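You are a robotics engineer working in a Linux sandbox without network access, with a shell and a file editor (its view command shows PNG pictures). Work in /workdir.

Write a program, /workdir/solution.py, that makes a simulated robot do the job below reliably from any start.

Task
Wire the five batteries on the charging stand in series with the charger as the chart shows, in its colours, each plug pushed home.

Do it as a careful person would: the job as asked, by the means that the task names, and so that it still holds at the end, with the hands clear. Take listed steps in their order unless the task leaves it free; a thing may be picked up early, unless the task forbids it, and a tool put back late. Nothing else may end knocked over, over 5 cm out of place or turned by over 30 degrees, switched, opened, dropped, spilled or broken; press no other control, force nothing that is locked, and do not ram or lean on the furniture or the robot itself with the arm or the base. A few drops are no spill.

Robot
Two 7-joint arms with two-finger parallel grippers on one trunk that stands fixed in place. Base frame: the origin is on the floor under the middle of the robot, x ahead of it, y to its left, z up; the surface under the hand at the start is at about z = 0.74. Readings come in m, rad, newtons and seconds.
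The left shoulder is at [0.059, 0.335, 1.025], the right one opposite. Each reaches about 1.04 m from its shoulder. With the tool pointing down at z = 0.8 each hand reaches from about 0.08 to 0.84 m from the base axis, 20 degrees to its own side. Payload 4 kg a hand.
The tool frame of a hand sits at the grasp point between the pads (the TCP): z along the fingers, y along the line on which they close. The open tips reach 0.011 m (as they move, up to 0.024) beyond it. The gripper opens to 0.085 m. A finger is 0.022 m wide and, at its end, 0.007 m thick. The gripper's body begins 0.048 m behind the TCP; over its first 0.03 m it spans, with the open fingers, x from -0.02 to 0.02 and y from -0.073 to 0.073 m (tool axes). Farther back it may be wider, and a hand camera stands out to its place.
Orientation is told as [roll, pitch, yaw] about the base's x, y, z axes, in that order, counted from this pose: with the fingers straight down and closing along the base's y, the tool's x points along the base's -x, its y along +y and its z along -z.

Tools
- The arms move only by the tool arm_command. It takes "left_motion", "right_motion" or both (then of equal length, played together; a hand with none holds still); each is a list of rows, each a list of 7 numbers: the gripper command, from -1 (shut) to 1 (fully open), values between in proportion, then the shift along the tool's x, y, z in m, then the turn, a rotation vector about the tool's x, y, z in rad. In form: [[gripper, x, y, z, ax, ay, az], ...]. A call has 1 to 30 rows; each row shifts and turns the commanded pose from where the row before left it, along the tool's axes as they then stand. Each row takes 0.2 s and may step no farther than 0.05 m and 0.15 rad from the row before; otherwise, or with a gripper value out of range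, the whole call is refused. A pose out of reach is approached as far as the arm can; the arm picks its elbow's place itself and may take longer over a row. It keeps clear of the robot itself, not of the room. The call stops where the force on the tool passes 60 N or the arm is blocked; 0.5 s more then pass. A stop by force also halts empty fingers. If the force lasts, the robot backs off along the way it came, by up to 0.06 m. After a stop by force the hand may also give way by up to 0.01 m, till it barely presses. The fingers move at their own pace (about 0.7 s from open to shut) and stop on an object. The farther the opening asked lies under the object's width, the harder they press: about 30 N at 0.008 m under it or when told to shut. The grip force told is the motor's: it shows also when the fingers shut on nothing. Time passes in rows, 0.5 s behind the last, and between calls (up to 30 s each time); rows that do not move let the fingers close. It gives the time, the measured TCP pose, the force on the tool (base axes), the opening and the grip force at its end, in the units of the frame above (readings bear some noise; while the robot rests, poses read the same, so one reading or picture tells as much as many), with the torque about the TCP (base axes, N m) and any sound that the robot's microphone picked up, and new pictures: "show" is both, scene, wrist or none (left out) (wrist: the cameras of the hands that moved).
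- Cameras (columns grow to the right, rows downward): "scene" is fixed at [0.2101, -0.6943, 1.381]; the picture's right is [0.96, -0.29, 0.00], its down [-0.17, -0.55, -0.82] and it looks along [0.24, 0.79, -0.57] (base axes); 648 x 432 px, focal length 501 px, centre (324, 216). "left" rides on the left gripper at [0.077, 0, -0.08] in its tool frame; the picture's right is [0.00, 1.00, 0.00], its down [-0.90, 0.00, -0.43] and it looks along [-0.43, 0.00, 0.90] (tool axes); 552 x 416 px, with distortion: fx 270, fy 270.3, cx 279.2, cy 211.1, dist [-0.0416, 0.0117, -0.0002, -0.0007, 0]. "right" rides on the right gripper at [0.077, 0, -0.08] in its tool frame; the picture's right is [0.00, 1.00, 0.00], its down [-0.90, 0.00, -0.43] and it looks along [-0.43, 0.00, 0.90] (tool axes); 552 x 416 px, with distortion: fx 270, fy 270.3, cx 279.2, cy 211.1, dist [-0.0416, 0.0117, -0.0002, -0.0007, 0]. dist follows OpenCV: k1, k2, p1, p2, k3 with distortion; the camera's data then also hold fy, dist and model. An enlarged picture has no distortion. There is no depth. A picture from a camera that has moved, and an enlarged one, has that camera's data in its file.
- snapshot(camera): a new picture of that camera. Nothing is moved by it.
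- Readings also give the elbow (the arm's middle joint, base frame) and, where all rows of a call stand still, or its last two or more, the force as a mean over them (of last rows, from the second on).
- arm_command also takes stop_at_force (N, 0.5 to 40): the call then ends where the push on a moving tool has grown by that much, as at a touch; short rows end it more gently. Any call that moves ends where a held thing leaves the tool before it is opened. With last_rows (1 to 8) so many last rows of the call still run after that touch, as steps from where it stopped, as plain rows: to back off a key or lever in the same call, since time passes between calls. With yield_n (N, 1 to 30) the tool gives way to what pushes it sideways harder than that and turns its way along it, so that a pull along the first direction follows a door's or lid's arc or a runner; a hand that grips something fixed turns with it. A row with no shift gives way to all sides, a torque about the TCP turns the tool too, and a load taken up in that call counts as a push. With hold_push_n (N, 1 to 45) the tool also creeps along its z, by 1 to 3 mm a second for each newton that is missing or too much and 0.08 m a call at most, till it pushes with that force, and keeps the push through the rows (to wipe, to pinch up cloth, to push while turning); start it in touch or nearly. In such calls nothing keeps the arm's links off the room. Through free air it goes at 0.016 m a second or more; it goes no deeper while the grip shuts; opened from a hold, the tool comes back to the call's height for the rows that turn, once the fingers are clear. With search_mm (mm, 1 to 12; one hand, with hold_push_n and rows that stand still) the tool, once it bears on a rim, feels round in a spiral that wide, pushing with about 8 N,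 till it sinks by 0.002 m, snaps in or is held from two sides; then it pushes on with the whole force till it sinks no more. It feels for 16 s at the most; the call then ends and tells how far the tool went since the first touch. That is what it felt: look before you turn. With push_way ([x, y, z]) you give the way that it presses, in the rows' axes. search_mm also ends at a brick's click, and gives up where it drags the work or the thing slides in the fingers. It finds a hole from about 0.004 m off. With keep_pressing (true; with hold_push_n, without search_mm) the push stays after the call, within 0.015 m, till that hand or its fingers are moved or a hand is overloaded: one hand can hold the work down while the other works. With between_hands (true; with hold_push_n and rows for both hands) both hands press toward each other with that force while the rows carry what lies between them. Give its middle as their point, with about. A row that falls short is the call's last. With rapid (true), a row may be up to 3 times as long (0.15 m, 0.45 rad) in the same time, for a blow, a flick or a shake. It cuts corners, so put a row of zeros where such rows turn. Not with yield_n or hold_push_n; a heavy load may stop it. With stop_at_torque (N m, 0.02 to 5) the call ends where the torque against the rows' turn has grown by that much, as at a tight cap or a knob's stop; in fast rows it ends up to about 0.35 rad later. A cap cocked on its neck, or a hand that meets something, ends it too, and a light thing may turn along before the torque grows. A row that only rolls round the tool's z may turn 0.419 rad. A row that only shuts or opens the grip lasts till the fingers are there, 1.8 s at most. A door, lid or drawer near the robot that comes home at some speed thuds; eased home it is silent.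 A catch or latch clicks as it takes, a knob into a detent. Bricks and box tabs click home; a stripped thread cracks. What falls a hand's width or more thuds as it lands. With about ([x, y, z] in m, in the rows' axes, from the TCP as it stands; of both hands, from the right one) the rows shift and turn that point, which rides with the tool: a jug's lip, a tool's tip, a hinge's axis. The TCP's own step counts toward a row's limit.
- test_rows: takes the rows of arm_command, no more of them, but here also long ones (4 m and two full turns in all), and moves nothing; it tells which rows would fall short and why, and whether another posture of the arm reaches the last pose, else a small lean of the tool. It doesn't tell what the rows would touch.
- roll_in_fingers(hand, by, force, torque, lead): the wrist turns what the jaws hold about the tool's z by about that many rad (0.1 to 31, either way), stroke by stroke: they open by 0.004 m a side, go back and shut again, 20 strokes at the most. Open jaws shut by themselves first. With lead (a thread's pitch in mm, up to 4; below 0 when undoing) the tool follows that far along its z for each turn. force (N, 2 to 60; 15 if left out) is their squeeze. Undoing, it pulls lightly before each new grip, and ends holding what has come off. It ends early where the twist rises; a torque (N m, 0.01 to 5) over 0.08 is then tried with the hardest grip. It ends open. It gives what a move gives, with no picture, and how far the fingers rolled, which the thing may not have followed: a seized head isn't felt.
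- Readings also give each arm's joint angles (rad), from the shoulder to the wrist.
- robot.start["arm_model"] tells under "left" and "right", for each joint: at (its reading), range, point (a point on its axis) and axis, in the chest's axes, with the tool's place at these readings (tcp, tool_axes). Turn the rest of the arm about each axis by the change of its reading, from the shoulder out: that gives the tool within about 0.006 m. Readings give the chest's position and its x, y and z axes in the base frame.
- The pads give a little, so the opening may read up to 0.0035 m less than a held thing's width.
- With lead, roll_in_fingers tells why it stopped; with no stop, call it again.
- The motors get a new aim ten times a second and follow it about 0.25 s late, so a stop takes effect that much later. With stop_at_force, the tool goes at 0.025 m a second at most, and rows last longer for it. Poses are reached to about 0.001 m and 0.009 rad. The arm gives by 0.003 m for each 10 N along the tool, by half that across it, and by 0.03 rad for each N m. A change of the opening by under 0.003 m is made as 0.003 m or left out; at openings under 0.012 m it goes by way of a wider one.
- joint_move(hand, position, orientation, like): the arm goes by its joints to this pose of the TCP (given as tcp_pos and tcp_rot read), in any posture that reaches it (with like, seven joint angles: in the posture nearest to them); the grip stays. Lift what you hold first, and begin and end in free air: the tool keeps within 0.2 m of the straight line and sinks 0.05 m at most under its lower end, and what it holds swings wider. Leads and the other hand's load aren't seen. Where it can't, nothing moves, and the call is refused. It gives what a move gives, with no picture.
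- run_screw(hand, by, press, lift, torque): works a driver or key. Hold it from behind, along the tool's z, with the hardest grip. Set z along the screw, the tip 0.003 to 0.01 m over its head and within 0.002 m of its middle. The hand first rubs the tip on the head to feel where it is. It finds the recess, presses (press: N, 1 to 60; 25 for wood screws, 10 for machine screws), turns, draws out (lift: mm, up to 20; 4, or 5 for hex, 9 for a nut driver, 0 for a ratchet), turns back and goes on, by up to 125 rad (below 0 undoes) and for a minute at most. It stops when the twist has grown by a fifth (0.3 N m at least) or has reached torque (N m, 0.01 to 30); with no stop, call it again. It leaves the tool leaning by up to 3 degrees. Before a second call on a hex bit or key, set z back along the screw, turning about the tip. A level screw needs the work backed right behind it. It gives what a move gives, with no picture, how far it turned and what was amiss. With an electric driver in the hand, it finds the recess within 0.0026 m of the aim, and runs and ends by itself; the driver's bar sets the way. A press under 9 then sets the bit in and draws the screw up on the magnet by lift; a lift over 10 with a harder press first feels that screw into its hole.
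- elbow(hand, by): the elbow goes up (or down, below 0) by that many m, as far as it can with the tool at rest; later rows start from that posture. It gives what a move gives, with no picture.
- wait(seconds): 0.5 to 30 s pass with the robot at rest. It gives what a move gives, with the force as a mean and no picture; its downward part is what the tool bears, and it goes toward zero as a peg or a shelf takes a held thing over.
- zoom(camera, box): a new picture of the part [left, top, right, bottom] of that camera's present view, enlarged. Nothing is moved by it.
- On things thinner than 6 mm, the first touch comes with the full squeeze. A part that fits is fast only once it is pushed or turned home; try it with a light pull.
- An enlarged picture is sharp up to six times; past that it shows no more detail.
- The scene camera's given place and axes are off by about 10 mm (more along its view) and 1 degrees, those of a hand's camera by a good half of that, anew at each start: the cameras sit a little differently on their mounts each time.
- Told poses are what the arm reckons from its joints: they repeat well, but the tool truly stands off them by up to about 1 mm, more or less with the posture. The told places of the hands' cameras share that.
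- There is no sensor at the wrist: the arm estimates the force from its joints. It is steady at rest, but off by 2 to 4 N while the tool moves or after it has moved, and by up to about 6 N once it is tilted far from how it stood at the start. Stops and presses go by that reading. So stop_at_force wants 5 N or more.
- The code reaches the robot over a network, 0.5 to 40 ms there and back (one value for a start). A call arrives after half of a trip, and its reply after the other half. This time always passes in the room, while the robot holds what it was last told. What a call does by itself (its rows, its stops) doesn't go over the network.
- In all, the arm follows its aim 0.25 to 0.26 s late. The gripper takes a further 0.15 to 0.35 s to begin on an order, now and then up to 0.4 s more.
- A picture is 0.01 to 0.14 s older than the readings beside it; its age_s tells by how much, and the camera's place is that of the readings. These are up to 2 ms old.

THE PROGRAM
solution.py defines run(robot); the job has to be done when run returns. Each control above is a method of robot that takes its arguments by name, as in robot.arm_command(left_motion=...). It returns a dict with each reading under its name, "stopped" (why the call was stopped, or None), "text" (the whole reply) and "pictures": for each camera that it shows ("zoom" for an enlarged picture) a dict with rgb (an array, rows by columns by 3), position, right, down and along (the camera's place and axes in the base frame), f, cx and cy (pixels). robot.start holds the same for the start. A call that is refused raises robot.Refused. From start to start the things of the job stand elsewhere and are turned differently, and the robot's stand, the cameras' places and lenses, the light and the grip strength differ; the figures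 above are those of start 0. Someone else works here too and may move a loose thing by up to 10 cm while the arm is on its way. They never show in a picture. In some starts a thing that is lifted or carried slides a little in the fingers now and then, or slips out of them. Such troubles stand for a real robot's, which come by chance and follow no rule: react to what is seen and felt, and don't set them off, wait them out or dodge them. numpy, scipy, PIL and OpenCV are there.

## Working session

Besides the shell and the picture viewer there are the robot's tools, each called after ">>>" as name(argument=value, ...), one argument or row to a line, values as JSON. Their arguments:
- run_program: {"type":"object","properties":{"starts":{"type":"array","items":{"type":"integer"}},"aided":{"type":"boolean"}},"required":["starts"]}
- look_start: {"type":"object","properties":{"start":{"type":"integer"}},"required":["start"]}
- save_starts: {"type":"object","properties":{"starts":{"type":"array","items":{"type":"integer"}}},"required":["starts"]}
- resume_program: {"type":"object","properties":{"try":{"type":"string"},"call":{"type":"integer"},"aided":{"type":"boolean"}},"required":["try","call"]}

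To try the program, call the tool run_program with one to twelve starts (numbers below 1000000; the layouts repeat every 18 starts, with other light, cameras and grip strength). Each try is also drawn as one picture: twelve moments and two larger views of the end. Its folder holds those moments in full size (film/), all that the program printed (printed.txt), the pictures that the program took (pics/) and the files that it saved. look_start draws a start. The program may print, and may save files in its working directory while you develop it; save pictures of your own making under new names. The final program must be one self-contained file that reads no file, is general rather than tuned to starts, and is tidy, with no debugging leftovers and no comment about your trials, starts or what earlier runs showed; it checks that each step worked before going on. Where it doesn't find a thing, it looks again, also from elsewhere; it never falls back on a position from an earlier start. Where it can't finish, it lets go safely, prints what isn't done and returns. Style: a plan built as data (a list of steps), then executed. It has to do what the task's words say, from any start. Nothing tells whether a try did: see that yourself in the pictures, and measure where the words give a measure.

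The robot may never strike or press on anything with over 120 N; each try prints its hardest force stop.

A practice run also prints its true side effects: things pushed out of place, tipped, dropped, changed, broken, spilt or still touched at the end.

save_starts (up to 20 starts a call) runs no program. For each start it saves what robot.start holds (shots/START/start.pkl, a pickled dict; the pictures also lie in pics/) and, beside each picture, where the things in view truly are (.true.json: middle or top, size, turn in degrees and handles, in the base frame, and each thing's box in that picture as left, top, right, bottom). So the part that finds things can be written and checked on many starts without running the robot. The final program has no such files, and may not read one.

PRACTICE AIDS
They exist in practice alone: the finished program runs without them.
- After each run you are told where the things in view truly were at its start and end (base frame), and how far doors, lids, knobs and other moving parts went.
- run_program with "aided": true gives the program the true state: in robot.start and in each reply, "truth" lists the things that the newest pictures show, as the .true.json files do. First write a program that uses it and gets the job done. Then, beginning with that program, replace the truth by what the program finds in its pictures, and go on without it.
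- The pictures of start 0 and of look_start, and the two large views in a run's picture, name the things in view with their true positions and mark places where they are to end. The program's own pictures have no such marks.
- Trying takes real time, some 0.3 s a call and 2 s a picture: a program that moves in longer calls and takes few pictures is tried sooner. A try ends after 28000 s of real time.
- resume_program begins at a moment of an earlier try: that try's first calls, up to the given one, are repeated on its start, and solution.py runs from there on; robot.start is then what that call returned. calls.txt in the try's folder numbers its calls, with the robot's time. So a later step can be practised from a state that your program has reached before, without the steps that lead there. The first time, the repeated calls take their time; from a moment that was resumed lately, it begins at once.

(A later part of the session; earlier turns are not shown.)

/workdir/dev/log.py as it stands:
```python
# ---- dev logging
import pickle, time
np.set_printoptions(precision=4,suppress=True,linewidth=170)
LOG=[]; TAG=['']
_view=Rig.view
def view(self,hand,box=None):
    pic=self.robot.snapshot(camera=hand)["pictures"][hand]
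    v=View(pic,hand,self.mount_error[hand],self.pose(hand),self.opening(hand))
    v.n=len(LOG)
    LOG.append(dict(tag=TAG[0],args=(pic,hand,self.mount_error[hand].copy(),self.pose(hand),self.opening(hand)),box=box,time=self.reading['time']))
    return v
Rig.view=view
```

```bash
cd /workdir; ls; wc -l src/*; cat dev/build.sh; cat dev/chk.sh
```

```text
__pycache__
dev
pics
runs
shots
solution.py
src
start0
   90 src/10_head.py
  176 src/20_rig.py
  155 src/30_stand.py
  456 src/40_leads.py
  240 src/50_grasp.py
  412 src/60_job.py
 1529 total
#!/bin/bash
cd /workdir; cat src/*.py > dev/lib.py
if [ -n "$1" ]; then cat dev/lib.py dev/log.py dev/$1.py > solution.py; else cp dev/lib.py solution.py; fi
python3 -m py_compile solution.py
#!/bin/bash
# usage chk.sh RUN  -> unusual lines
for d in /workdir/runs/$1_start*; do echo "== $(basename $d) tugs $(grep -c TUG $d/log.txt) search $(grep -c SEARCH $d/log.txt) $(tail -1 $d/log.txt)"; grep "ODD\|PRINT\|PRESSED\|LAID\|JOINTMOVE\|none\|snap False\| gap \|Trace\|pop\|thud" $d/log.txt | grep -v " gap .* 0.0$\|All twelve" | cut -c1-${2:-150}; done
```

```bash
cd /workdir; cat src/10_head.py src/20_rig.py src/30_stand.py
```

```text
"""Wire five batteries in series with the charger, in the colours of the chart.

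The hand cameras are calibrated on the signs of the stand, which also give the polarity of
every socket. The leads are found in several views from above, a plan of steps is built from
them, and each step is carried out and checked.
"""
import itertools
import re
from dataclasses import dataclass, field, replace

import cv2
import numpy as np
from scipy import ndimage
from scipy.optimize import least_squares
from scipy.spatial.transform import Rotation

HANDS = ("left", "right")
SIDE = {"left": 1.0, "right": -1.0}
COLOURS = ("red", "blue", "black")
UP = np.array([0.0, 0.0, 1.0])
TOOL_DOWN = np.diag([-1.0, 1.0, -1.0])

# The robot (m, rad, N). The right arm is the left one's mirror image.
SHOULDER = np.array([0.059, 0.335, 1.025])
UPPER_ARM, FOREARM, HAND_LENGTH = 0.421, 0.314, 0.310
EASY_POSTURE = [-0.6, 0.4, 0.0, 1.4, 0.0, 1.4, 2.4]
CAMERA_AT = np.array([0.077, 0.0, -0.08])
CAMERA_ALONG = np.array([-0.43, 0.0, 0.90])
ARM_STIFFNESS = 2000.0
FULL_OPENING = 0.085
TIP_REACH = 0.0243
FINGER_HALF_WIDTH = 0.011

# The stand (m). Sockets are listed from left to right, from the middle of the row.
TABLE_Z = 0.74
SOCKET_HEIGHT = 0.0618
STAND_HEIGHT = 0.106
SOCKET_Y = np.array([0.2805] + [0.088 * (2 - k) + s for k in range(5) for s in (0.018, -0.018)] + [-0.2805])
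SIGN_RISE = np.array([0.029] + [0.0274] * 10 + [0.029])

# A lead (m).
BARREL_LENGTH, BARREL_RADIUS = 0.028, 0.007
PIN_LENGTH, PIN_RADIUS = 0.018, 0.0029
BOOT_LENGTH = 0.010
CABLE_LENGTH, CABLE_RADIUS = 0.30, 0.0022


class Trouble(Exception):
    """A step did not work out."""


def unit(v):
    return v / np.maximum(np.linalg.norm(v, axis=-1, keepdims=True), 1e-9)


def ramp(x, low, high):
    return np.clip((x - low) / (high - low), 0.0, 1.0)


def wrap(angle):
    return (angle + np.pi) % (2 * np.pi) - np.pi


def turn(rotvec):
    return Rotation.from_rotvec(rotvec).as_matrix()


def angle_between(a, b):
    return Rotation.from_matrix(a.T @ b).magnitude()


def heading(yaw, pitch=0.0):
    """The unit vector with this yaw that rises by this pitch."""
    yaw, pitch = np.broadcast_arrays(yaw, pitch)
    return np.stack([np.cos(yaw) * np.cos(pitch), np.sin(yaw) * np.cos(pitch), np.sin(pitch)], -1)


def tool_axes(tilt, yaw, reverse=False):
    """Axes of a tool whose fingers point down and, by tilt, toward the heading yaw.

    The camera is behind the fingers or, in reverse, ahead of them.
    """
    return Rotation.from_euler("xyz", [0.0, -tilt, yaw]).as_matrix() @ TOOL_DOWN @ turn([0.0, 0.0, np.pi * reverse])


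def looking_at(target, distance, axes):
    """The tool pose with these axes whose camera has the target in the middle of its picture."""
    return target - axes @ (distance * CAMERA_ALONG + CAMERA_AT), axes


# ---------------------------------------------------------------- the arms

def outward_yaw(hand, axes):
    """How far the tool is turned to the arm's own side, within the one turn that the wrist can make."""
    return (SIDE[hand] * np.arctan2(-axes[1, 0], -axes[0, 0]) + 1.5) % (2 * np.pi) - 1.5


def strain(hand, pose):
    """How far a pose is beyond the easy reach of an arm with its elbow up: 0 within it, 1 at its limit."""
    at, axes = pose
    mirror = np.array([1.0, SIDE[hand], 1.0])
    wrist = (at - HAND_LENGTH * axes[:, 2]) * mirror - SHOULDER
    reach = np.linalg.norm(wrist)
    stretch = max(0.0, (reach - 0.66) / 0.055, (0.31 - reach) / 0.042)
    if stretch > 1:
        return stretch
    along = (reach ** 2 + UPPER_ARM ** 2 - FOREARM ** 2) / (2 * reach)
    outward, swivels = unit(np.cross(UP, wrist)), np.linspace(0.0, 1.0, 21)
    around = np.outer(np.cos(swivels), np.cross(wrist / reach, outward)) + np.outer(np.sin(swivels), outward)
    elbows = along * wrist / reach + np.sqrt(UPPER_ARM ** 2 - along ** 2) * around
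    x, y, z = ((wrist - elbows) * mirror @ axes).T / FOREARM
    rough = outward_yaw(hand, axes) - np.arctan2(wrist[1], wrist[0])
    twist = rough + wrap(-np.arctan2(SIDE[hand] * y, -x) - rough)
    free = (abs(twist - np.pi) < np.pi - 0.2) & (z > -0.36)
    swivel = swivels[free].min(initial=1.2)
    upright = 0.07 - elbows[0, :2] @ unit(wrist[:2])
    return max(stretch, (swivel - 0.25) / 0.6, upright / 0.06)


class Rig:
    """Moves the arms by absolute poses (position, axes) and keeps what was last read and heard."""

    def __init__(self, robot):
        self.robot = robot
        self.reading = robot.start
        self.aim = {hand: self.pose(hand) for hand in HANDS}
        self.width = {hand: FULL_OPENING for hand in HANDS}
        self.mount_error = {hand: np.zeros(6) for hand in HANDS}
        self.heard = ""
        self.popped = False

    def pose(self, hand):
        axes = Rotation.from_euler("xyz", self.reading[hand + "_tcp_rot"]).as_matrix() @ TOOL_DOWN
        return np.array(self.reading[hand + "_tcp_pos"]), axes

    def opening(self, hand):
        return self.reading[hand + "_opening"]

    def force(self, hand):
        return np.array(self.reading[hand + "_ft_force"])

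    def rows(self, hand, poses, step=0.048, swing=0.145):
        """Rows that lead on straight lines from the present aim through the poses."""
        grip = float(np.clip(2 * self.width[hand] / FULL_OPENING - 1, -1, 1))
        rows, (here, axes), ahead = [], self.aim[hand], list(poses)
        while ahead:
            yaw = outward_yaw(hand, ahead[0][1]) - outward_yaw(hand, axes)
            if abs(yaw) > 2.0:
                ahead.insert(0, (here + (ahead[0][0] - here) / 3, turn(UP * SIDE[hand] * yaw / 3) @ axes))
            there, new_axes = ahead.pop(0)
            spin = Rotation.from_matrix(axes.T @ new_axes).as_rotvec()
            count = int(np.ceil(max(np.linalg.norm(there - here) / step, np.linalg.norm(spin) / swing, 1)))
            for k in range(count):
                shift = (axes @ turn(spin * k / count)).T @ (there - here) / count
                rows.append([grip, *shift.tolist(), *(spin / count).tolist()])
            here, axes = there, new_axes
        return rows

    def move(self, hand, *poses, width=None, step=0.048, still=0, pressing=False, **options):
        """Go through the poses, then rest for `still` rows. Tells whether the call ran to its end."""
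        if width is not None:
            self.width[hand] = width
        poses = poses or (self.aim[hand],)
        rows = self.rows(hand, poses, step)
        rows += [[rows[0][0], 0, 0, 0, 0, 0, 0]] * still
        self.heard = ""
        for first in range(0, len(rows), 30):
            self.reading = self.robot.arm_command(**{hand + "_motion": rows[first:first + 30]}, **options)
            self.heard += " ".join(re.findall(r"heard: .*", self.reading["text"]))
            self.popped |= "pop" in self.heard
            if self.reading["stopped"]:
                self.aim[hand] = self.pose(hand)
                return False
        self.aim[hand] = poses[-1]
        if not pressing:
            self.correct_aim(hand)
        return True

    def correct_aim(self, hand):
        """Keep the reckoned aim near the measured pose; a pose that fell short replaces it."""
        (aim, aim_axes), (at, axes) = self.aim[hand], self.pose(hand)
        share = 0.3 if self.is_at(hand, self.aim[hand], 0.0025, 0.02) else 1.0
        spin = Rotation.from_matrix(aim_axes.T @ axes).as_rotvec()
        self.aim[hand] = aim + share * (at - aim), aim_axes @ turn(share * spin)

    def is_at(self, hand, pose, distance=0.003, angle=0.03):
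        at, axes = self.pose(hand)
        return np.linalg.norm(at - pose[0]) < distance and angle_between(axes, pose[1]) < angle

    def feel(self, hand, pose, force, step=0.005):
        """Go slowly to a pose, stopping at this force; a first stop may be the reading's noise. Tells whether it got there."""
        for _ in range(2):
            if self.move(hand, pose, step=step, stop_at_force=force) or self.is_at(hand, pose, 0.004):
                return True
        return False

    def view(self, hand):
        picture = self.robot.snapshot(camera=hand)["pictures"][hand]
        return View(picture, hand, self.mount_error[hand], self.pose(hand), self.opening(hand))

    def park(self, hand):
        """Raise the hand and put it out of the other one's way."""
        at, axes = self.aim[hand]
        rest = np.array([0.44, SIDE[hand] * 0.54, 1.06]), tool_axes(0.0, SIDE[hand] * 1.2)
        if not self.is_at(hand, rest, 0.03, 0.3):
            self.move(hand, (np.r_[at[:2], max(at[2], TABLE_Z + 0.21)], axes), rest, width=FULL_OPENING)
        if self.contorted(hand) or not self.is_at(hand, rest, 0.03, 0.3):
            try:
                self.reading = self.robot.joint_move(hand=hand, position=rest[0].tolist(), like=EASY_POSTURE,
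                                                     orientation=[0.0, 0.0, SIDE[hand] * 1.2])
            except self.robot.Refused:
                print(f"The {hand} arm stays in an awkward posture.")
            self.aim[hand] = self.pose(hand)

    def contorted(self, hand):
        """Whether the shoulder or the wrist has flipped over, the hand is wound up, or the elbow has sunk."""
        angles = self.reading[hand + "_joint angles"]
        wound = angles[6] + outward_yaw(hand, self.pose(hand)[1]) < -1.0
        return angles[1] < 0 or abs(angles[4]) > 2.2 or wound or self.reading[hand + "_elbow"][2] < SHOULDER[2] + 0.1


# ---------------------------------------------------------------- pictures

class View:
    """A hand camera's picture without distortion, with the place it was taken from."""

    def __init__(self, picture, hand, mount_error, tool, opening):
        self.hand, self.tool, self.opening = hand, tool, opening
        self.f = picture["f"]
        self.lens = np.array([[self.f, 0, picture["cx"] - 0.5],
                              [0, picture.get("fy", self.f), picture["cy"] - 0.5], [0, 0, 1]])
        self.rgb = np.ascontiguousarray(picture["rgb"])
        if picture.get("dist") is not None:
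            self.rgb = cv2.undistort(self.rgb, self.lens, np.array(picture["dist"], float))
        self.told = np.array(picture["position"]), np.array([picture[k] for k in ("right", "down", "along")]).T
        self.place(mount_error)

    def place(self, mount_error):
        position, axes = self.told
        self.position, self.axes = position + axes @ mount_error[:3], axes @ turn(mount_error[3:])
        self.matrix = self.axes @ self.lens.T

    def project(self, points):
        q = (points - self.position) @ self.matrix
        return q[..., :2] / np.maximum(q[..., 2:], 1e-3)

    def rays(self, pixels):
        pixels = np.asarray(pixels, float)
        return unit(np.concatenate([pixels, np.ones_like(pixels[..., :1])], -1) @ np.linalg.inv(self.matrix))

    def on_level(self, pixels, z):
        rays = self.rays(pixels)
        return self.position + rays * ((z - self.position[2]) / np.minimum(rays[..., 2:], -1e-3))

    def shows(self, point, border=0):
        u, v = self.project(point)
        return border < u < self.rgb.shape[1] - border and border < v < self.rgb.shape[0] - border

    def sample(self, image, points):
        """The image's values where the points (at least a 2-D array of them) appear; 0 outside."""
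        pixels = self.project(points).astype(np.float32)
        flat = pixels.reshape(-1, pixels.shape[-2], 2)
        parts = [cv2.remap(image, flat[k:k + 30000], None, cv2.INTER_LINEAR) for k in range(0, len(flat), 30000)]
        return np.concatenate(parts).reshape(pixels.shape[:-1] + image.shape[2:])


# ---------------------------------------------------------------- the stand

@dataclass
class Stand:
    """The row of sockets: its middle, the heading into the sockets, and which of them are plus."""
    middle: np.ndarray
    yaw: float
    plus: list = None

    @property
    def axes(self):
        return turn([0.0, 0.0, self.yaw])

    @property
    def inward(self):
        return heading(self.yaw)

    @property
    def left(self):
        return self.axes[:, 1]

    @property
    def table(self):
        return self.middle[2] - SOCKET_HEIGHT

    def at(self, inward, left, height):
        """A point given from the table's top under the middle of the row."""
        return self.middle + self.axes @ np.array([inward, left, height - SOCKET_HEIGHT])

    def local(self, points):
        return (points - self.middle) @ self.axes + SOCKET_HEIGHT * UP

    def socket(self, index):
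        return self.at(0.0, SOCKET_Y[index], SOCKET_HEIGHT)

    def sign(self, index):
        return self.socket(index) + SIGN_RISE[index] * UP


MARK_GRAIN = 0.00025


def mark_template(kind):
    """The look of a plus or a minus sign."""
    across, down = np.meshgrid(*[np.arange(-32, 33) * MARK_GRAIN] * 2)
    shape = (abs(across) < 0.006) & (abs(down) < 0.0015)
    shape = shape | shape.T if kind == "plus" else shape[4:-4]
    return cv2.GaussianBlur(shape.astype(np.float32), (0, 0), 1.5)


def find_mark(view, stand, point, kind, reach):
    """Where a mark near this point of the socket face is seen, and how well it matches."""
    if not view.shows(point, 12):
        return point, 0.0
    template, margin = mark_template(kind), int(reach / MARK_GRAIN)
    down, across = [(np.arange(n + 2 * margin) - n // 2 - margin) * MARK_GRAIN for n in template.shape]
    patch = view.sample(view.rgb, point + across[None, :, None] * stand.left + down[:, None, None] * UP)
    match = cv2.matchTemplate(patch[..., 1].astype(np.float32), template, cv2.TM_CCOEFF_NORMED)
    row, column = np.unravel_index(match.argmax(), match.shape)
    if not (0 < row < 2 * margin and 0 < column < 2 * margin):
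        return point, 0.0

    def peak(a, b, c):
        return (a - c) / min(2 * (a - 2 * b + c), -1e-9)

    rise = row - margin + peak(*match[row - 1:row + 2, column])
    side = column - margin + peak(*match[row, column - 1:column + 2])
    return point + MARK_GRAIN * (side * stand.left + rise * UP), float(match[row, column])


def spot_stand(view):
    """The stand's rough place and polarity from its red sockets and the red signs over them, or None."""
    rgb = cv2.GaussianBlur(view.rgb.astype(np.float32), (0, 0), 0.7)
    rgb = rgb / np.median(rgb[:150].reshape(-1, 3), axis=0)
    red = (rgb[..., 0] - rgb[..., 1]) / (rgb[..., 0] + rgb[..., 1] + 0.1) > 0.13
    _, _, stats, centres = cv2.connectedComponentsWithStats(red.astype(np.uint8))
    centres = centres[(stats[:, 4] >= 10) & (stats[:, 2:4].max(1) < 36)]
    level = TABLE_Z + SOCKET_HEIGHT
    low, high = view.on_level(centres, level), view.on_level(centres, level + SIGN_RISE[1])
    columns = low[np.linalg.norm(low[:, None, :2] - high[None, :, :2], axis=2).min(1, initial=1.0) < 0.012]
    guesses = []
    for first, second in itertools.permutations(columns, 2):
        span = np.linalg.norm(first - second)
        yaw = np.arctan2(second[0] - first[0], first[1] - second[1])
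        for i, j in itertools.combinations(range(12), 2):
            if span > 0.2 and abs(yaw) < 0.6 and abs(span / (SOCKET_Y[i] - SOCKET_Y[j]) - 1) < 0.06:
                guess = Stand((first + second) / 2, yaw)
                guess.middle = guess.at(0.0, -(SOCKET_Y[i] + SOCKET_Y[j]) / 2, SOCKET_HEIGHT)
                gaps = np.array([np.linalg.norm(columns - guess.socket(k), axis=1).min() for k in range(12)])
                guess.plus = [bool(gap < 0.012) for gap in gaps]
                if guess.plus[0] and sum(guess.plus) == 6 and all(guess.plus[k] != guess.plus[k + 1] for k in range(1, 11, 2)):
                    guesses.append((gaps[guess.plus].sum(), guess))
    return min(guesses, key=lambda g: g[0])[1] if guesses else None


def fit_stand(stand, views):
    """The stand's pose and both cameras' mounts, fitted to the signs in the views; None if these do not fit."""
    state = np.r_[np.zeros(12), stand.middle, stand.yaw]
    first_guess, slack = state.copy(), np.r_[([0.02] * 3 + [0.03] * 3) * 2, 1.0, 1.0, 0.001, 1.0]

    def apply(state):
        for view in views:
            view.place(state[6 * HANDS.index(view.hand):][:6])
        return Stand(state[12:15].copy(), state[15], stand.plus)

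    def misfit(state):
        fitted = apply(state)
        return np.concatenate([view.project(fitted.sign(k)) - pixel for view, k, pixel in seen]
                              + [(state - first_guess) / slack])

    for reach in (0.016, 0.008, 0.004):
        fitted, seen = apply(state), []
        for view, k in itertools.product(views, range(12)):
            point, match = find_mark(view, fitted, fitted.sign(k), "plus" if stand.plus[k] else "minus", reach)
            if match > 0.8:
                seen.append((view, k, view.project(point)))
        result = least_squares(misfit, state, loss="soft_l1", f_scale=0.4, x_scale=0.002)
        state = result.x
    enough = all(sum(view.hand == hand for view, _, _ in seen) >= 18 for hand in HANDS)
    if not enough or len({k for _, k, _ in seen}) < 12 or np.median(abs(result.fun)) > 0.8:
        return None
    return apply(state), dict(zip(HANDS, state[:12].reshape(2, 6)))


def calibration_views(rig, stand):
    """Views of the stand's signs with each hand's camera, from several sides."""
    views = []
    for hand in HANDS:
        for left, tilt, yaw, spin in [(0.0, 0.55, 0.0, 0.0), (0.12, 0.45, -0.4, 0.0), (0.15, 0.15, 0.0, 0.0),
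                                      (0.15, 0.40, 0.0, -0.7), (0.15, 0.45, 0.6, 0.0)]:
            axes = tool_axes(tilt, stand.yaw + SIDE[hand] * yaw) @ turn([0.0, 0.0, SIDE[hand] * spin])
            rig.move(hand, looking_at(stand.at(0.0, SIDE[hand] * left, 0.085), 0.26, axes), width=FULL_OPENING, still=3)
            views.append(rig.view(hand))
        if hand == "left":
            rig.park(hand)
    return views


def find_stand(rig):
    """Find the stand, read its polarity and calibrate the hand cameras on it."""
    for x, y, z, tilt in [(0.41, 0.02, 1.00, 0.40), (0.50, 0.0, 1.00, 0.40), (0.40, 0.10, 1.06, 0.25),
                          (0.42, -0.08, 1.04, 0.35), (0.36, 0.0, 0.98, 0.30)]:
        rig.park("right")
        if rig.contorted("left"):
            rig.park("left")
        rig.move("left", (np.array([x, y, z]), tool_axes(tilt, 0.0)), width=FULL_OPENING, still=2)
        first = rig.view("left")
        rough = spot_stand(first)
        fit = rough and fit_stand(rough, [first] + calibration_views(rig, rough))
        if fit:
            stand, rig.mount_error = fit
            return stand
    raise Trouble("the charging stand was not found")
```

```bash
cd /workdir; cat src/40_leads.py
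```

```text
# ---------------------------------------------------------------- plugs and cables

def box_corners(xs, ys, zs):
    return np.array(list(itertools.product(xs, ys, zs)), float)


def silhouette(view, solids):
    """The mask of the convex solids, each given by its corners."""
    mask = np.zeros(view.rgb.shape[:2], np.uint8)
    for corners in solids:
        pairs = np.array(list(itertools.combinations(corners, 2)))
        share = np.linspace(0, 1, 21)[:, None, None]
        points = (pairs[:, 0] * share + pairs[:, 1] * (1 - share)).reshape(-1, 3)
        points = points[(points - view.position) @ view.axes[:, 2] > 0.012]
        if len(points) > 2:
            cv2.fillConvexPoly(mask, cv2.convexHull(view.project(points).astype(np.int32)), 1)
    return mask > 0


def finger_solids(opening, pad=0.0):
    """The fingers and their links as convex solids in the tool's frame."""
    solids, wide = [], FINGER_HALF_WIDTH + pad
    tip = TIP_REACH - 0.012 * (opening / FULL_OPENING) ** 3
    for side in (1, -1):
        inner, outer = side * (opening / 2 - pad), side * (opening / 2 + 0.0075 + pad)
        solids.append(box_corners([-wide, wide], [inner, outer], [tip - 0.04, tip + pad]))
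        solids.append(np.vstack([box_corners([-wide - 0.003, wide + 0.003], [inner, outer + side * 0.004], [tip - 0.04, tip - 0.022]),
                                 box_corners([-wide, wide], [outer + side * 0.02], [tip - 0.05]),
                                 box_corners([-wide, wide], [side * (0.062 + 0.14 * opening)], [-0.07]),
                                 box_corners([-0.021, 0.021], [side * 0.004, side * 0.04], [-0.045, -0.07])]))
    return solids


def stand_solid(stand):
    return np.array([stand.at(*c) for c in box_corners([-0.014, 0.18], [-0.34, 0.34], [0.0, STAND_HEIGHT])])


def read_colours(view, stand):
    """Give the view its maps: how much each pixel is of a lead's colour or brass, and where that can be told.

    The table's own colour counts as white.
    """
    rgb = cv2.GaussianBlur(view.rgb.astype(np.float32), (0, 0), 0.6)
    at, axes = view.tool
    fingers = silhouette(view, [at + solid @ axes.T for solid in finger_solids(view.opening, 0.001)])
    behind = silhouette(view, [stand_solid(stand)])
    grid = np.stack(np.meshgrid(np.arange(0, rgb.shape[1], 4), np.arange(0, rgb.shape[0], 4)), -1)
    ground = stand.local(view.on_level(grid, stand.table))
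    bare = (ground[..., 0] > -0.27) & (ground[..., 0] < -0.02) & (abs(ground[..., 1]) < 0.5) & ~(fingers | behind)[::4, ::4]
    red, green, blue = np.moveaxis(rgb / np.median(rgb[::4, ::4][bare], axis=0), -1, 0)
    light = np.maximum(np.maximum(red, green), blue)
    size = int(0.06 * view.f / (view.position[2] - stand.table)) | 1
    surround = cv2.morphologyEx(np.minimum(np.minimum(red, green), blue), cv2.MORPH_CLOSE, np.ones((size, size), np.uint8))
    redness = (red - green) / (red + green + 0.1)
    maps = {"red": ramp(redness, 0.14, 0.40),
            "blue": ramp((blue - red) / (blue + red + 0.1), 0.10, 0.42) * ramp(blue, 0.25, 0.45),
            "brass": ramp((green - blue) / (green + blue + 0.1), 0.07, 0.30) * (1 - ramp(redness, 0.25, 0.40))}
    coloured = np.maximum.reduce(list(maps.values()))
    dark = ramp(1 - light / np.maximum(surround, 0.05), 0.28, 0.54)
    gloss = cv2.getStructuringElement(cv2.MORPH_ELLIPSE, (size // 11 | 1,) * 2)
    maps["black"] = cv2.morphologyEx(dark * (1 - coloured), cv2.MORPH_CLOSE, gloss) * (1 - coloured)
    anything = np.maximum(coloured, maps["black"])
    view.maps = {}
    for colour in COLOURS:
        known = ~fingers if colour != "black" else ~fingers & ~behind & (surround > 0.4)
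        other = np.clip(anything - maps[colour] - maps["brass"], 0, 1) * ~behind
        view.maps[colour] = np.dstack([maps[colour] * known, maps["brass"] * ~fingers, other * known, known]).astype(np.float32)
    return view


@dataclass(eq=False)
class Plug:
    """A plug by the middle of its barrel's front and the way its pin points."""
    colour: str
    front: np.ndarray
    way: np.ndarray
    score: float = 1.0
    socket: int = None

    @property
    def middle(self):
        return self.front - self.way * BARREL_LENGTH / 2

    @property
    def tail(self):
        return self.front - self.way * (BARREL_LENGTH + BOOT_LENGTH)

    @property
    def yaw(self):
        return float(np.arctan2(self.way[1], self.way[0]))

    @property
    def pitch(self):
        return float(np.arcsin(self.way[2]))


@dataclass(eq=False)
class Lead:
    colour: str
    plugs: tuple
    path: np.ndarray = field(repr=False)
    margin: float = 0.0

    @property
    def anchored(self):
        return any(plug.socket is not None for plug in self.plugs)

    def other(self, plug):
        return self.plugs[plug is self.plugs[0]]

    def path_from(self, plug):
        return self.path if plug is self.plugs[0] else self.path[::-1]


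def plug_probes(margin):
    """Points just inside and outside a plug's outline: along, across, the lean of its round ends, then
    what should be seen there (colour, brass) and the weight of each."""
    probes, radius, length = [], BARREL_RADIUS, BARREL_LENGTH
    for along, side in itertools.product(np.linspace(-0.024, -0.004, 5), (1, -1)):
        probes += [(along, side * (radius - margin), 0, 1, 0, 1, 0), (along, side * (radius + margin), 0, 0, 0, 0.6, 0)]
    probes += [(along, 0, 0, 1, 0, 1, 0) for along in (-0.007, -0.014, -0.021, -0.032, -0.037)]
    for side in (1, -1):
        probes += [(-margin, side * 0.004, 0.0057, 1, 0, 1, 0), (margin, side * 0.0052, 0.0047, 0, 0, 1, 0),
                   (-length + margin + 0.001, side * 0.0052, -0.004, 1, 0, 0.6, 0),
                   (-length - 0.001 - 1.5 * margin, side * (0.0046 + margin), -0.003, 0, 0, 0.6, 0),
                   (-0.036, side * (0.0033 + margin), 0, 0, 0, 0.6, 0)]
        probes += [(along, side * (PIN_RADIUS + margin), 0, 0, 0, 0.3, 0.5) for along in (0.011, 0.014)]
        probes += [(along, side * max(PIN_RADIUS - margin, 0), 0, 0, 1, 0, 0.8) for along in (0.011, 0.014)]
    probes += [(margin + 0.0005, 0, radius, 0, 1, 0, 1), (PIN_LENGTH - margin - 0.0005, 0, 0.001, 0, 1, 0, 1.5),
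               (PIN_LENGTH + margin, 0, 0.001, 0, 0, 0, 1.5)]
    return np.array(probes)


def plug_scores(views, colour, fronts, ways, margin):
    """How well plugs at these places explain the views (1 at best)."""
    probes = plug_probes(margin)
    misfit, weight = 0.0, 0.0
    for view in views:
        ray = unit(fronts - view.position)
        across = np.cross(ways, ray)
        sine = np.maximum(np.linalg.norm(across, axis=1, keepdims=True), 0.35)
        along = probes[:, 0] + probes[:, 2] * abs((ways * ray).sum(1, keepdims=True)) / sine
        points = fronts[:, None] + along[..., None] * ways[:, None] + probes[:, 1, None] * unit(across)[:, None]
        own, brass, other, known = np.moveaxis(view.sample(view.maps[colour], points), -1, 0)
        hidden = 1 - 0.6 * other
        misfit = misfit + (probes[:, 5] * abs(own - probes[:, 3] * known * hidden)
                           + probes[:, 6] * abs(brass - probes[:, 4] * known * hidden) * known).sum(1)
        weight = weight + ((probes[:, 5] + probes[:, 6]) * known).sum(1)
    prior = 0.1 * probes[:, 5:].sum()
    return 1 - (2 * misfit + prior) / (weight + prior)


def climb(score, start, spread, rounds=7, count=250):
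    """The best parameters near the start, found by sampling ever closer to the best ones so far."""
    random = np.random.default_rng(0)
    mean, root, best, best_score = np.array(start, float), np.diag(spread), None, -np.inf
    for _ in range(rounds):
        trials = mean + random.standard_normal((count, len(mean))) @ root.T
        trials[0] = mean
        scores = score(trials)
        elite = trials[np.argsort(-scores)[:count // 8]]
        if scores.max() > best_score:
            best, best_score = elite[0], float(scores.max())
        root = np.linalg.cholesky((elite - mean).T @ (elite - mean) / len(elite) + np.diag(np.square(spread)) * 1e-4)
        mean = elite.mean(0)
    return best, best_score


def resting_penalty(stand, fronts, ways):
    """Plugs cannot lie in the table, and they mostly lie flat on it."""
    rises = np.stack([fronts[:, 2], fronts[:, 2] - BARREL_LENGTH * ways[:, 2]]) - stand.table - BARREL_RADIUS
    return (np.maximum(-rises - 0.001, 0) * 30 + np.minimum(abs(rises), 0.004) * 2).sum(0)


def refine_plug(views, stand, plug):
    """The plug's best fit near this place. One that is nearly level on the table is taken to lie flat."""
    def score(trials):
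        ways = heading(trials[:, 3], trials[:, 4])
        fronts = trials[:, :3] + ways * BARREL_LENGTH / 2
        return plug_scores(views, plug.colour, fronts, ways, 0.0018) - resting_penalty(stand, fronts, ways)

    best, value = climb(score, [*plug.middle, plug.yaw, plug.pitch], [0.002, 0.002, 0.002, 0.1, 0.1])
    flat = -0.075 < best[4] < 0.06 and best[2] < stand.table + BARREL_RADIUS + 0.002
    way = heading(best[3], 0.0 if flat else best[4] + 0.02)
    return Plug(plug.colour, best[:3] + way * BARREL_LENGTH / 2, way, value)


def plug_seeds(views, stand, colour, span):
    """Places where the views agree on a patch of this colour as thick as a barrel, and those with a brass pin."""
    grain = 0.002
    inward, left = np.meshgrid(np.arange(-0.37, -0.002, grain), np.arange(span[0], span[1], grain), indexing="ij")
    plane = stand.at(0, 0, 0) + np.stack([inward, left, 0 * left], -1) @ stand.axes.T
    heights = np.r_[np.arange(0.007, 0.03, 0.005), np.arange(0.034, 0.10, 0.007)]
    disc = cv2.getStructuringElement(cv2.MORPH_ELLIPSE, (7, 7)).astype(np.float32)
    barrels, pins = [], []
    for height in heights:
        own, brass, other, known = np.moveaxis(np.array([view.sample(view.maps[colour], plane + height * UP) for view in views]), -1, 0)
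        hidden = np.clip(1.3 * other + own, 0, 0.85)
        agreed = np.minimum((np.maximum(own, hidden) + 1 - known).min(0), np.sort(own, axis=0)[-2])
        barrels.append(cv2.filter2D(agreed, -1, disc / disc.sum()) - height)
        near = cv2.dilate(np.sort(own, axis=0)[-2], np.ones((15, 15), np.uint8))
        pins.append(cv2.blur(np.sort(brass, axis=0)[-2], (3, 3)) * near - height)

    def peaks(volume, least, count):
        found = np.argwhere((volume == ndimage.maximum_filter(volume, (5, 7, 7))) & (volume > least))
        return [plane[i, j] + heights[k] * UP for k, i, j in sorted(found, key=lambda p: -volume[tuple(p)])[:count]]

    return peaks(np.array(barrels), 0.5, 30), peaks(np.array(pins), 0.2, 12)


def credit(views, plug):
    """How far the plug can be believed: 0 unless its barrel shows its colour and its pin is brass or hidden."""
    def along(start, end):
        points = plug.front + np.linspace(start, end, 6)[None, :, None] * plug.way
        return np.array([view.sample(view.maps[plug.colour], points)[0] for view in views]).T

    own, _, _, known = along(0.003 - BARREL_LENGTH, -0.003)
    barrel = own.sum() / max(known.sum(), 1)
    own, brass, other, known = along(0.007, PIN_LENGTH - 0.002)
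    pin = ((brass + 0.25 * (other + own * (plug.colour != "black"))).sum() + 0.5) / (np.maximum(known, brass).sum() + 2)
    return plug.score + barrel if plug.score > 0.4 and barrel > 0.35 and pin > 0.2 else 0.0


def gap_between(a, b):
    """The least distance between two sets of points."""
    return float(np.linalg.norm(a[:, None] - b[None], axis=2).min())


def plug_line(plug, ahead=-0.003):
    """Points on the plug's axis, from near the barrel's back to this far ahead of its front."""
    return plug.front + np.arange(0.004 - BARREL_LENGTH, ahead, 0.004)[:, None] * plug.way


def apart(plugs, known=()):
    """The plugs without those that take up the room of a known or an earlier one."""
    kept = []
    for plug in plugs:
        if all(gap_between(plug_line(plug), plug_line(other)) > 0.010 for other in [*known, *kept]):
            kept.append(plug)
    return kept


def find_plugs(views, stand, colour, span, known):
    """The loose plugs of this colour within a span along the stand, besides those known."""
    yaws, pitches, shares = box_corners(np.arange(0, 2 * np.pi, 0.175), [0, 0.4, -0.4, -0.8, -1.2], np.linspace(0, 1, 7)).T
    ways, found = heading(yaws, pitches), []
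    barrels, pins = plug_seeds(views, stand, colour, span)
    for seed, slides in [(seed, 0.005 + 0.018 * shares) for seed in barrels] + [(seed, -0.004 - 0.011 * shares) for seed in pins]:
        if any(gap_between(plug_line(plug, PIN_LENGTH), seed[None]) < 0.005 for plug in [*known, *found] if plug.score > 0.7):
            continue
        fronts = seed + ways * slides[:, None]
        scores = plug_scores(views, colour, fronts, ways, 0.0025) - resting_penalty(stand, fronts, ways)
        if scores.max() > 0.15:
            found.append(refine_plug(views, stand, Plug(colour, fronts[scores.argmax()], ways[scores.argmax()])))
    return apart(sorted((plug for plug in found if credit(views, plug)), key=lambda plug: -plug.score), known)


CABLE_STRIDE = 0.005
DOUBLING_COST = 0.6


def doubled(offsets):
    """Whether points of cables so far apart would be seen as one."""
    return np.square(offsets) @ [1.0, 1.0, 0.25] < 0.004 ** 2


def cable_misfit(views, stand, colour, points):
    """How little the views speak for a cable of this colour at the points (0 at best)."""
    own, _, other, known = np.moveaxis(np.array([view.sample(view.maps[colour], points) for view in views]), -1, 0)
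    missing = np.clip(known - 1.15 * own - 0.75 * other, 0, 1)
    seen = known.sum(0)
    local = stand.local(points)
    in_stand = (local[..., 0] > 0) & (local[..., 2] < STAND_HEIGHT) & (abs(local[..., 1]) < 0.32)
    sunk = np.maximum(-local[..., 2], 0) * np.where(local[..., 0] > -0.28, 300, 10)
    unseen = np.clip(2.5 - seen, 0, 2) * (0.12 + 2 * abs(local[..., 2]))
    return (missing.max(0) + missing.sum(0) / np.maximum(seen, 1)) / 2 + unseen + sunk + 2 * in_stand


def spread_out(points, ways, costs):
    """The indices of a search's states, the cheapest first, without doubles and with those in a crowd put back."""
    def cells(index, size, turns):
        return np.c_[points[index] / size, ways[index] * turns].round().astype(np.int64) @ 499 ** np.arange(6)

    order = np.argsort(costs)[:len(costs) * 2 // 3 + 1]
    order = order[np.sort(np.unique(cells(order, [0.003, 0.002, 0.003], 3), return_index=True)[1])]
    coarse = cells(order, 0.015, 0.8)
    grouped = np.argsort(coarse, kind="stable")
    crowd = np.arange(len(order)) - np.searchsorted(coarse[grouped], coarse[grouped])
    return order[grouped][np.argsort(costs[order[grouped]] + 0.12 * crowd)]


def trace_cable(views, stand, plug, ends, width=350):
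    """Follow the cable from a plug by a beam search; gives the cost and path to each of the other plugs."""
    angles = np.r_[0, np.arange(6) * np.pi / 3, (np.arange(8) + 0.5) * np.pi / 4, 0, np.pi]
    bends = np.r_[0, [0.16] * 6, [0.36] * 8, 0.55, 0.55]
    paths, ways, costs = plug.tail[None, None], -plug.way[None], np.zeros(1)
    best = {end: (np.inf, None) for end in ends}
    for length in np.arange(CABLE_STRIDE, CABLE_LENGTH * 1.05, CABLE_STRIDE):
        level = unit(np.cross(ways, UP + [0.01, 0.0, 0.0]))
        sideways = np.cos(angles)[:, None] * level[:, None] + np.sin(angles)[:, None] * np.cross(level, ways)[:, None]
        ways = np.cos(bends)[:, None] * ways[:, None] + np.sin(bends)[:, None] * sideways
        points = paths[:, -1:] + CABLE_STRIDE * ways
        costs = costs[:, None] + cable_misfit(views, stand, plug.colour, points) + 0.9 * bends ** 2 + 0.15 * ways[..., 2] ** 2
        points, ways, costs = points.reshape(-1, 3), ways.reshape(-1, 3), costs.ravel()
        to_go = np.min([np.linalg.norm(points - end.tail, axis=1) for end in ends], axis=0)
        keep = spread_out(points, ways, costs + np.maximum(to_go + length - CABLE_LENGTH, 0) / 0.004)[:width]
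        points, ways, paths = points[keep], ways[keep], paths[keep // len(bends)]
        costs = costs[keep] + DOUBLING_COST * doubled(paths[:, :-4] - points[:, None]).any(1)
        paths = np.concatenate([paths, points[:, None]], axis=1)
        for end in ends if length > CABLE_LENGTH * 0.9 else ():
            short = np.linalg.norm(points - end.tail, axis=1)
            total = (costs + short / 0.004 + np.minimum(short / 0.008, 6) ** 2 + 4 * (1 - ways @ end.way)
                     + ((length - CABLE_LENGTH) / 0.008) ** 2)
            if total.min() < best[end][0]:
                best[end] = float(total.min()), paths[total.argmin()]
    return best


UNJOINED_COST = {"red": 90.0, "blue": 45.0, "black": 90.0}    # high where a colour has only one lead


def pairings(plugs):
    """All ways to join some of the plugs in pairs; of two seated plugs none is joined to the other."""
    if len(plugs) < 2:
        yield []
        return
    first, rest = plugs[0], plugs[1:]
    yield from pairings(rest)
    for other in rest:
        if first.socket is None or other.socket is None:
            for pairs in pairings([plug for plug in rest if plug is not other]):
                yield [(first, other)] + pairs


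def join_plugs(views, stand, plugs, earlier):
    """The leads that best explain these plugs of one colour, each with its margin over any other pairing.

    Two plugs that lie where the two ends of one lead lay earlier are likely to be that lead.
    """
    plugs = sorted(plugs, key=lambda plug: -plug.score)[:9]
    if len(plugs) < 2:
        return []
    traces = {plug: trace_cable(views, stand, plug, [end for end in plugs if end is not plug]) for plug in plugs}

    def cost(a, b):
        low, high = sorted([traces[a][b][0], traces[b][a][0]])
        unmoved = any(all(min(np.linalg.norm(p.middle - q.middle) for q in lead.plugs) < 0.008 for p in (a, b)) for lead in earlier)
        doubt = sum(40 * max(0.7 - p.score, 0.0) - 15 * (p.socket is not None) for p in (a, b))
        return low + 0.3 * min(high - low, 15) + doubt - 20 * unmoved - UNJOINED_COST[a.colour]

    costs = {pair: cost(*pair) for pair in itertools.combinations(plugs, 2)}
    paths = {(a, b): traces[a][b][1] if traces[a][b][0] < traces[b][a][0] else traces[b][a][1][::-1] for a, b in costs}
    shared = {(p, q): DOUBLING_COST * doubled(paths[p][:, None] - paths[q]).any(1).sum() for p, q in itertools.permutations(costs, 2)}
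    ranked = sorted(((sum(costs[pair] for pair in pairs) + sum(shared[two] for two in itertools.combinations(pairs, 2)), pairs)
                     for pairs in pairings(plugs)), key=lambda option: option[0])
    least, best = ranked[0]
    return [Lead(pair[0].colour, pair, paths[pair], next(total for total, pairs in ranked if pair not in pairs) - least) for pair in best]


@dataclass
class Scene:
    """What one survey showed."""
    stand: Stand
    views: list
    plugs: list
    leads: list

    def lead_of(self, plug):
        return next((lead for lead in self.leads if plug in lead.plugs), None)

    def in_socket(self, index):
        return next((plug for plug in self.plugs if plug.socket == index), None)

    def free_leads(self, colour):
        return [lead for lead in self.leads if lead.colour == colour and not lead.anchored]

    def obstacles(self, without):
        """All that lies around but this plug, as balls: their middles, radii and how hard they are to push aside."""
        balls = [np.zeros((0, 5))]
        for plug in self.plugs:
            for start, end, radius in [] if plug is without else [(-0.037, -0.029, 0.0038), (-0.023, -0.005, BARREL_RADIUS),
                                                                 (0.002, 0.016, PIN_RADIUS)]:
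                line = plug.front + np.arange(start, end + 0.001, 0.003)[:, None] * plug.way
                balls.append(np.c_[line, np.tile([radius, 3.0 if radius == BARREL_RADIUS else 1.5], (len(line), 1))])
        for lead in self.leads:
            path = lead.path_from(without)[4:] if without in lead.plugs else lead.path
            line = np.vstack([path, (path[1:] + path[:-1]) / 2])
            balls.append(np.c_[line, np.tile([CABLE_RADIUS, 1.0], (len(line), 1))])
        return np.vstack(balls)

    def loops(self, without):
        """Points on the cables of all plugged-in leads but this one."""
        return np.vstack([np.zeros((0, 3))] + [lead.path for lead in self.leads if lead.anchored and lead is not without])

    def covered_to(self, plug):
        """How far along its cable a plug's lead last passes under a plugged-in one: 0 at the plug, None if nowhere."""
        lead = self.lead_of(plug)
        body = plug.front + np.arange(PIN_LENGTH, -0.036, -0.005)[:, None] * plug.way
        cable = lead.path_from(plug)[:None if lead.anchored else len(lead.path) // 2]
        lengths = np.r_[np.zeros(len(body)), CABLE_STRIDE * np.arange(len(cable))]
        offsets = self.loops(lead)[None] - np.vstack([body, cable])[:, None]
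        under = (np.linalg.norm(offsets[..., :2], axis=2) < np.where(lengths > 0, 0.005, 0.012)[:, None]) & (offsets[..., 2] > 0.006)
        return float(lengths[under.any(1)].max()) if under.any() else None

    def room_map(self, lead):
        """A function that tells for points how far they are, seen from above, from the stand and the loops of
        other plugged-in leads, and how far from any other lead."""
        def cells(points):
            return np.clip((self.stand.local(points)[..., :2] + [0.5, 0.7]) / 0.002, 0, [299, 699]).round().astype(np.int32)

        loops, clutter = np.ones((2, 700, 300), np.uint8)
        cv2.fillConvexPoly(loops, cv2.convexHull(cells(stand_solid(self.stand))), 0)
        for other in self.leads:
            if other is not lead:
                line = cells(np.vstack([other.plugs[0].front, other.path, other.plugs[1].front]))
                cv2.polylines(clutter, [line], False, 0)
                if other.anchored:
                    cv2.fillPoly(loops, [line], 0)
        for plug in self.plugs:
            if lead is None or plug not in lead.plugs or plug.socket is not None:
                line = cells(np.array([plug.front + PIN_LENGTH * plug.way, plug.tail]))
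                cv2.polylines(clutter if plug.socket is None else loops, [line], False, 0, 5)
        maps = 0.002 * np.array([cv2.distanceTransform(m, cv2.DIST_L2, 5) for m in (loops, np.minimum(loops, clutter))])
        return lambda points: maps[:, cells(points)[..., 1], cells(points)[..., 0]]


def read_scene(views, stand, seated, mates, span, earlier=()):
    """The plugs and leads within a span along the stand.

    `seated` gives the colour in each filled socket, `mates` the socket that each one is wired to.
    """
    home = {k: Plug(colour, stand.socket(k), stand.inward, 1.0, k) for k, colour in seated.items()
            if any(span[0] < SOCKET_Y[j] < span[1] for j in (k, mates[k]))}
    loose, leads = [], []
    for colour in COLOURS:
        found = find_plugs(views, stand, colour, span, list(home.values()))
        loose += found
        leads += join_plugs(views, stand, [plug for k, plug in home.items() if plug.colour == colour and mates[k] not in home] + found, earlier)
    plugs = apart(sorted(loose, key=lambda plug: -credit(views, plug) - any(plug in lead.plugs for lead in leads))) + list(home.values())
    leads = [lead for lead in leads if all(plug in plugs for plug in lead.plugs)]
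    for a, b in [(home[k], home[mates[k]]) for k in home if k < mates[k] and mates[k] in home]:
        leads.append(Lead(a.colour, (a, b), trace_cable(views, stand, a, [b])[b][1]))
    return Scene(stand, views, plugs, leads)


def socket_gap(view, stand, colour, socket):
    """How much of a plug's pin shows before the socket, seen from above: 0 if it is home, None if there is no plug."""
    out, across = np.arange(-0.004, 0.054, 0.0005), np.arange(-0.004, 0.0041, 0.001)
    points = stand.socket(socket) - out[:, None, None] * stand.inward + across[:, None] * stand.left
    own, brass, other, known = np.moveaxis(view.sample(view.maps[colour], points), -1, 0)
    bare = 0.0005 * float(brass.max(1)[out < PIN_LENGTH].sum())
    gap = bare if bare > 0.001 else 0.0
    body = (out > gap + 0.004) & (out < gap + BARREL_LENGTH + 0.006)
    return gap if (own + 0.5 * other)[body].sum(0).max() >= 0.5 * known[body].sum(0).max() else None
```

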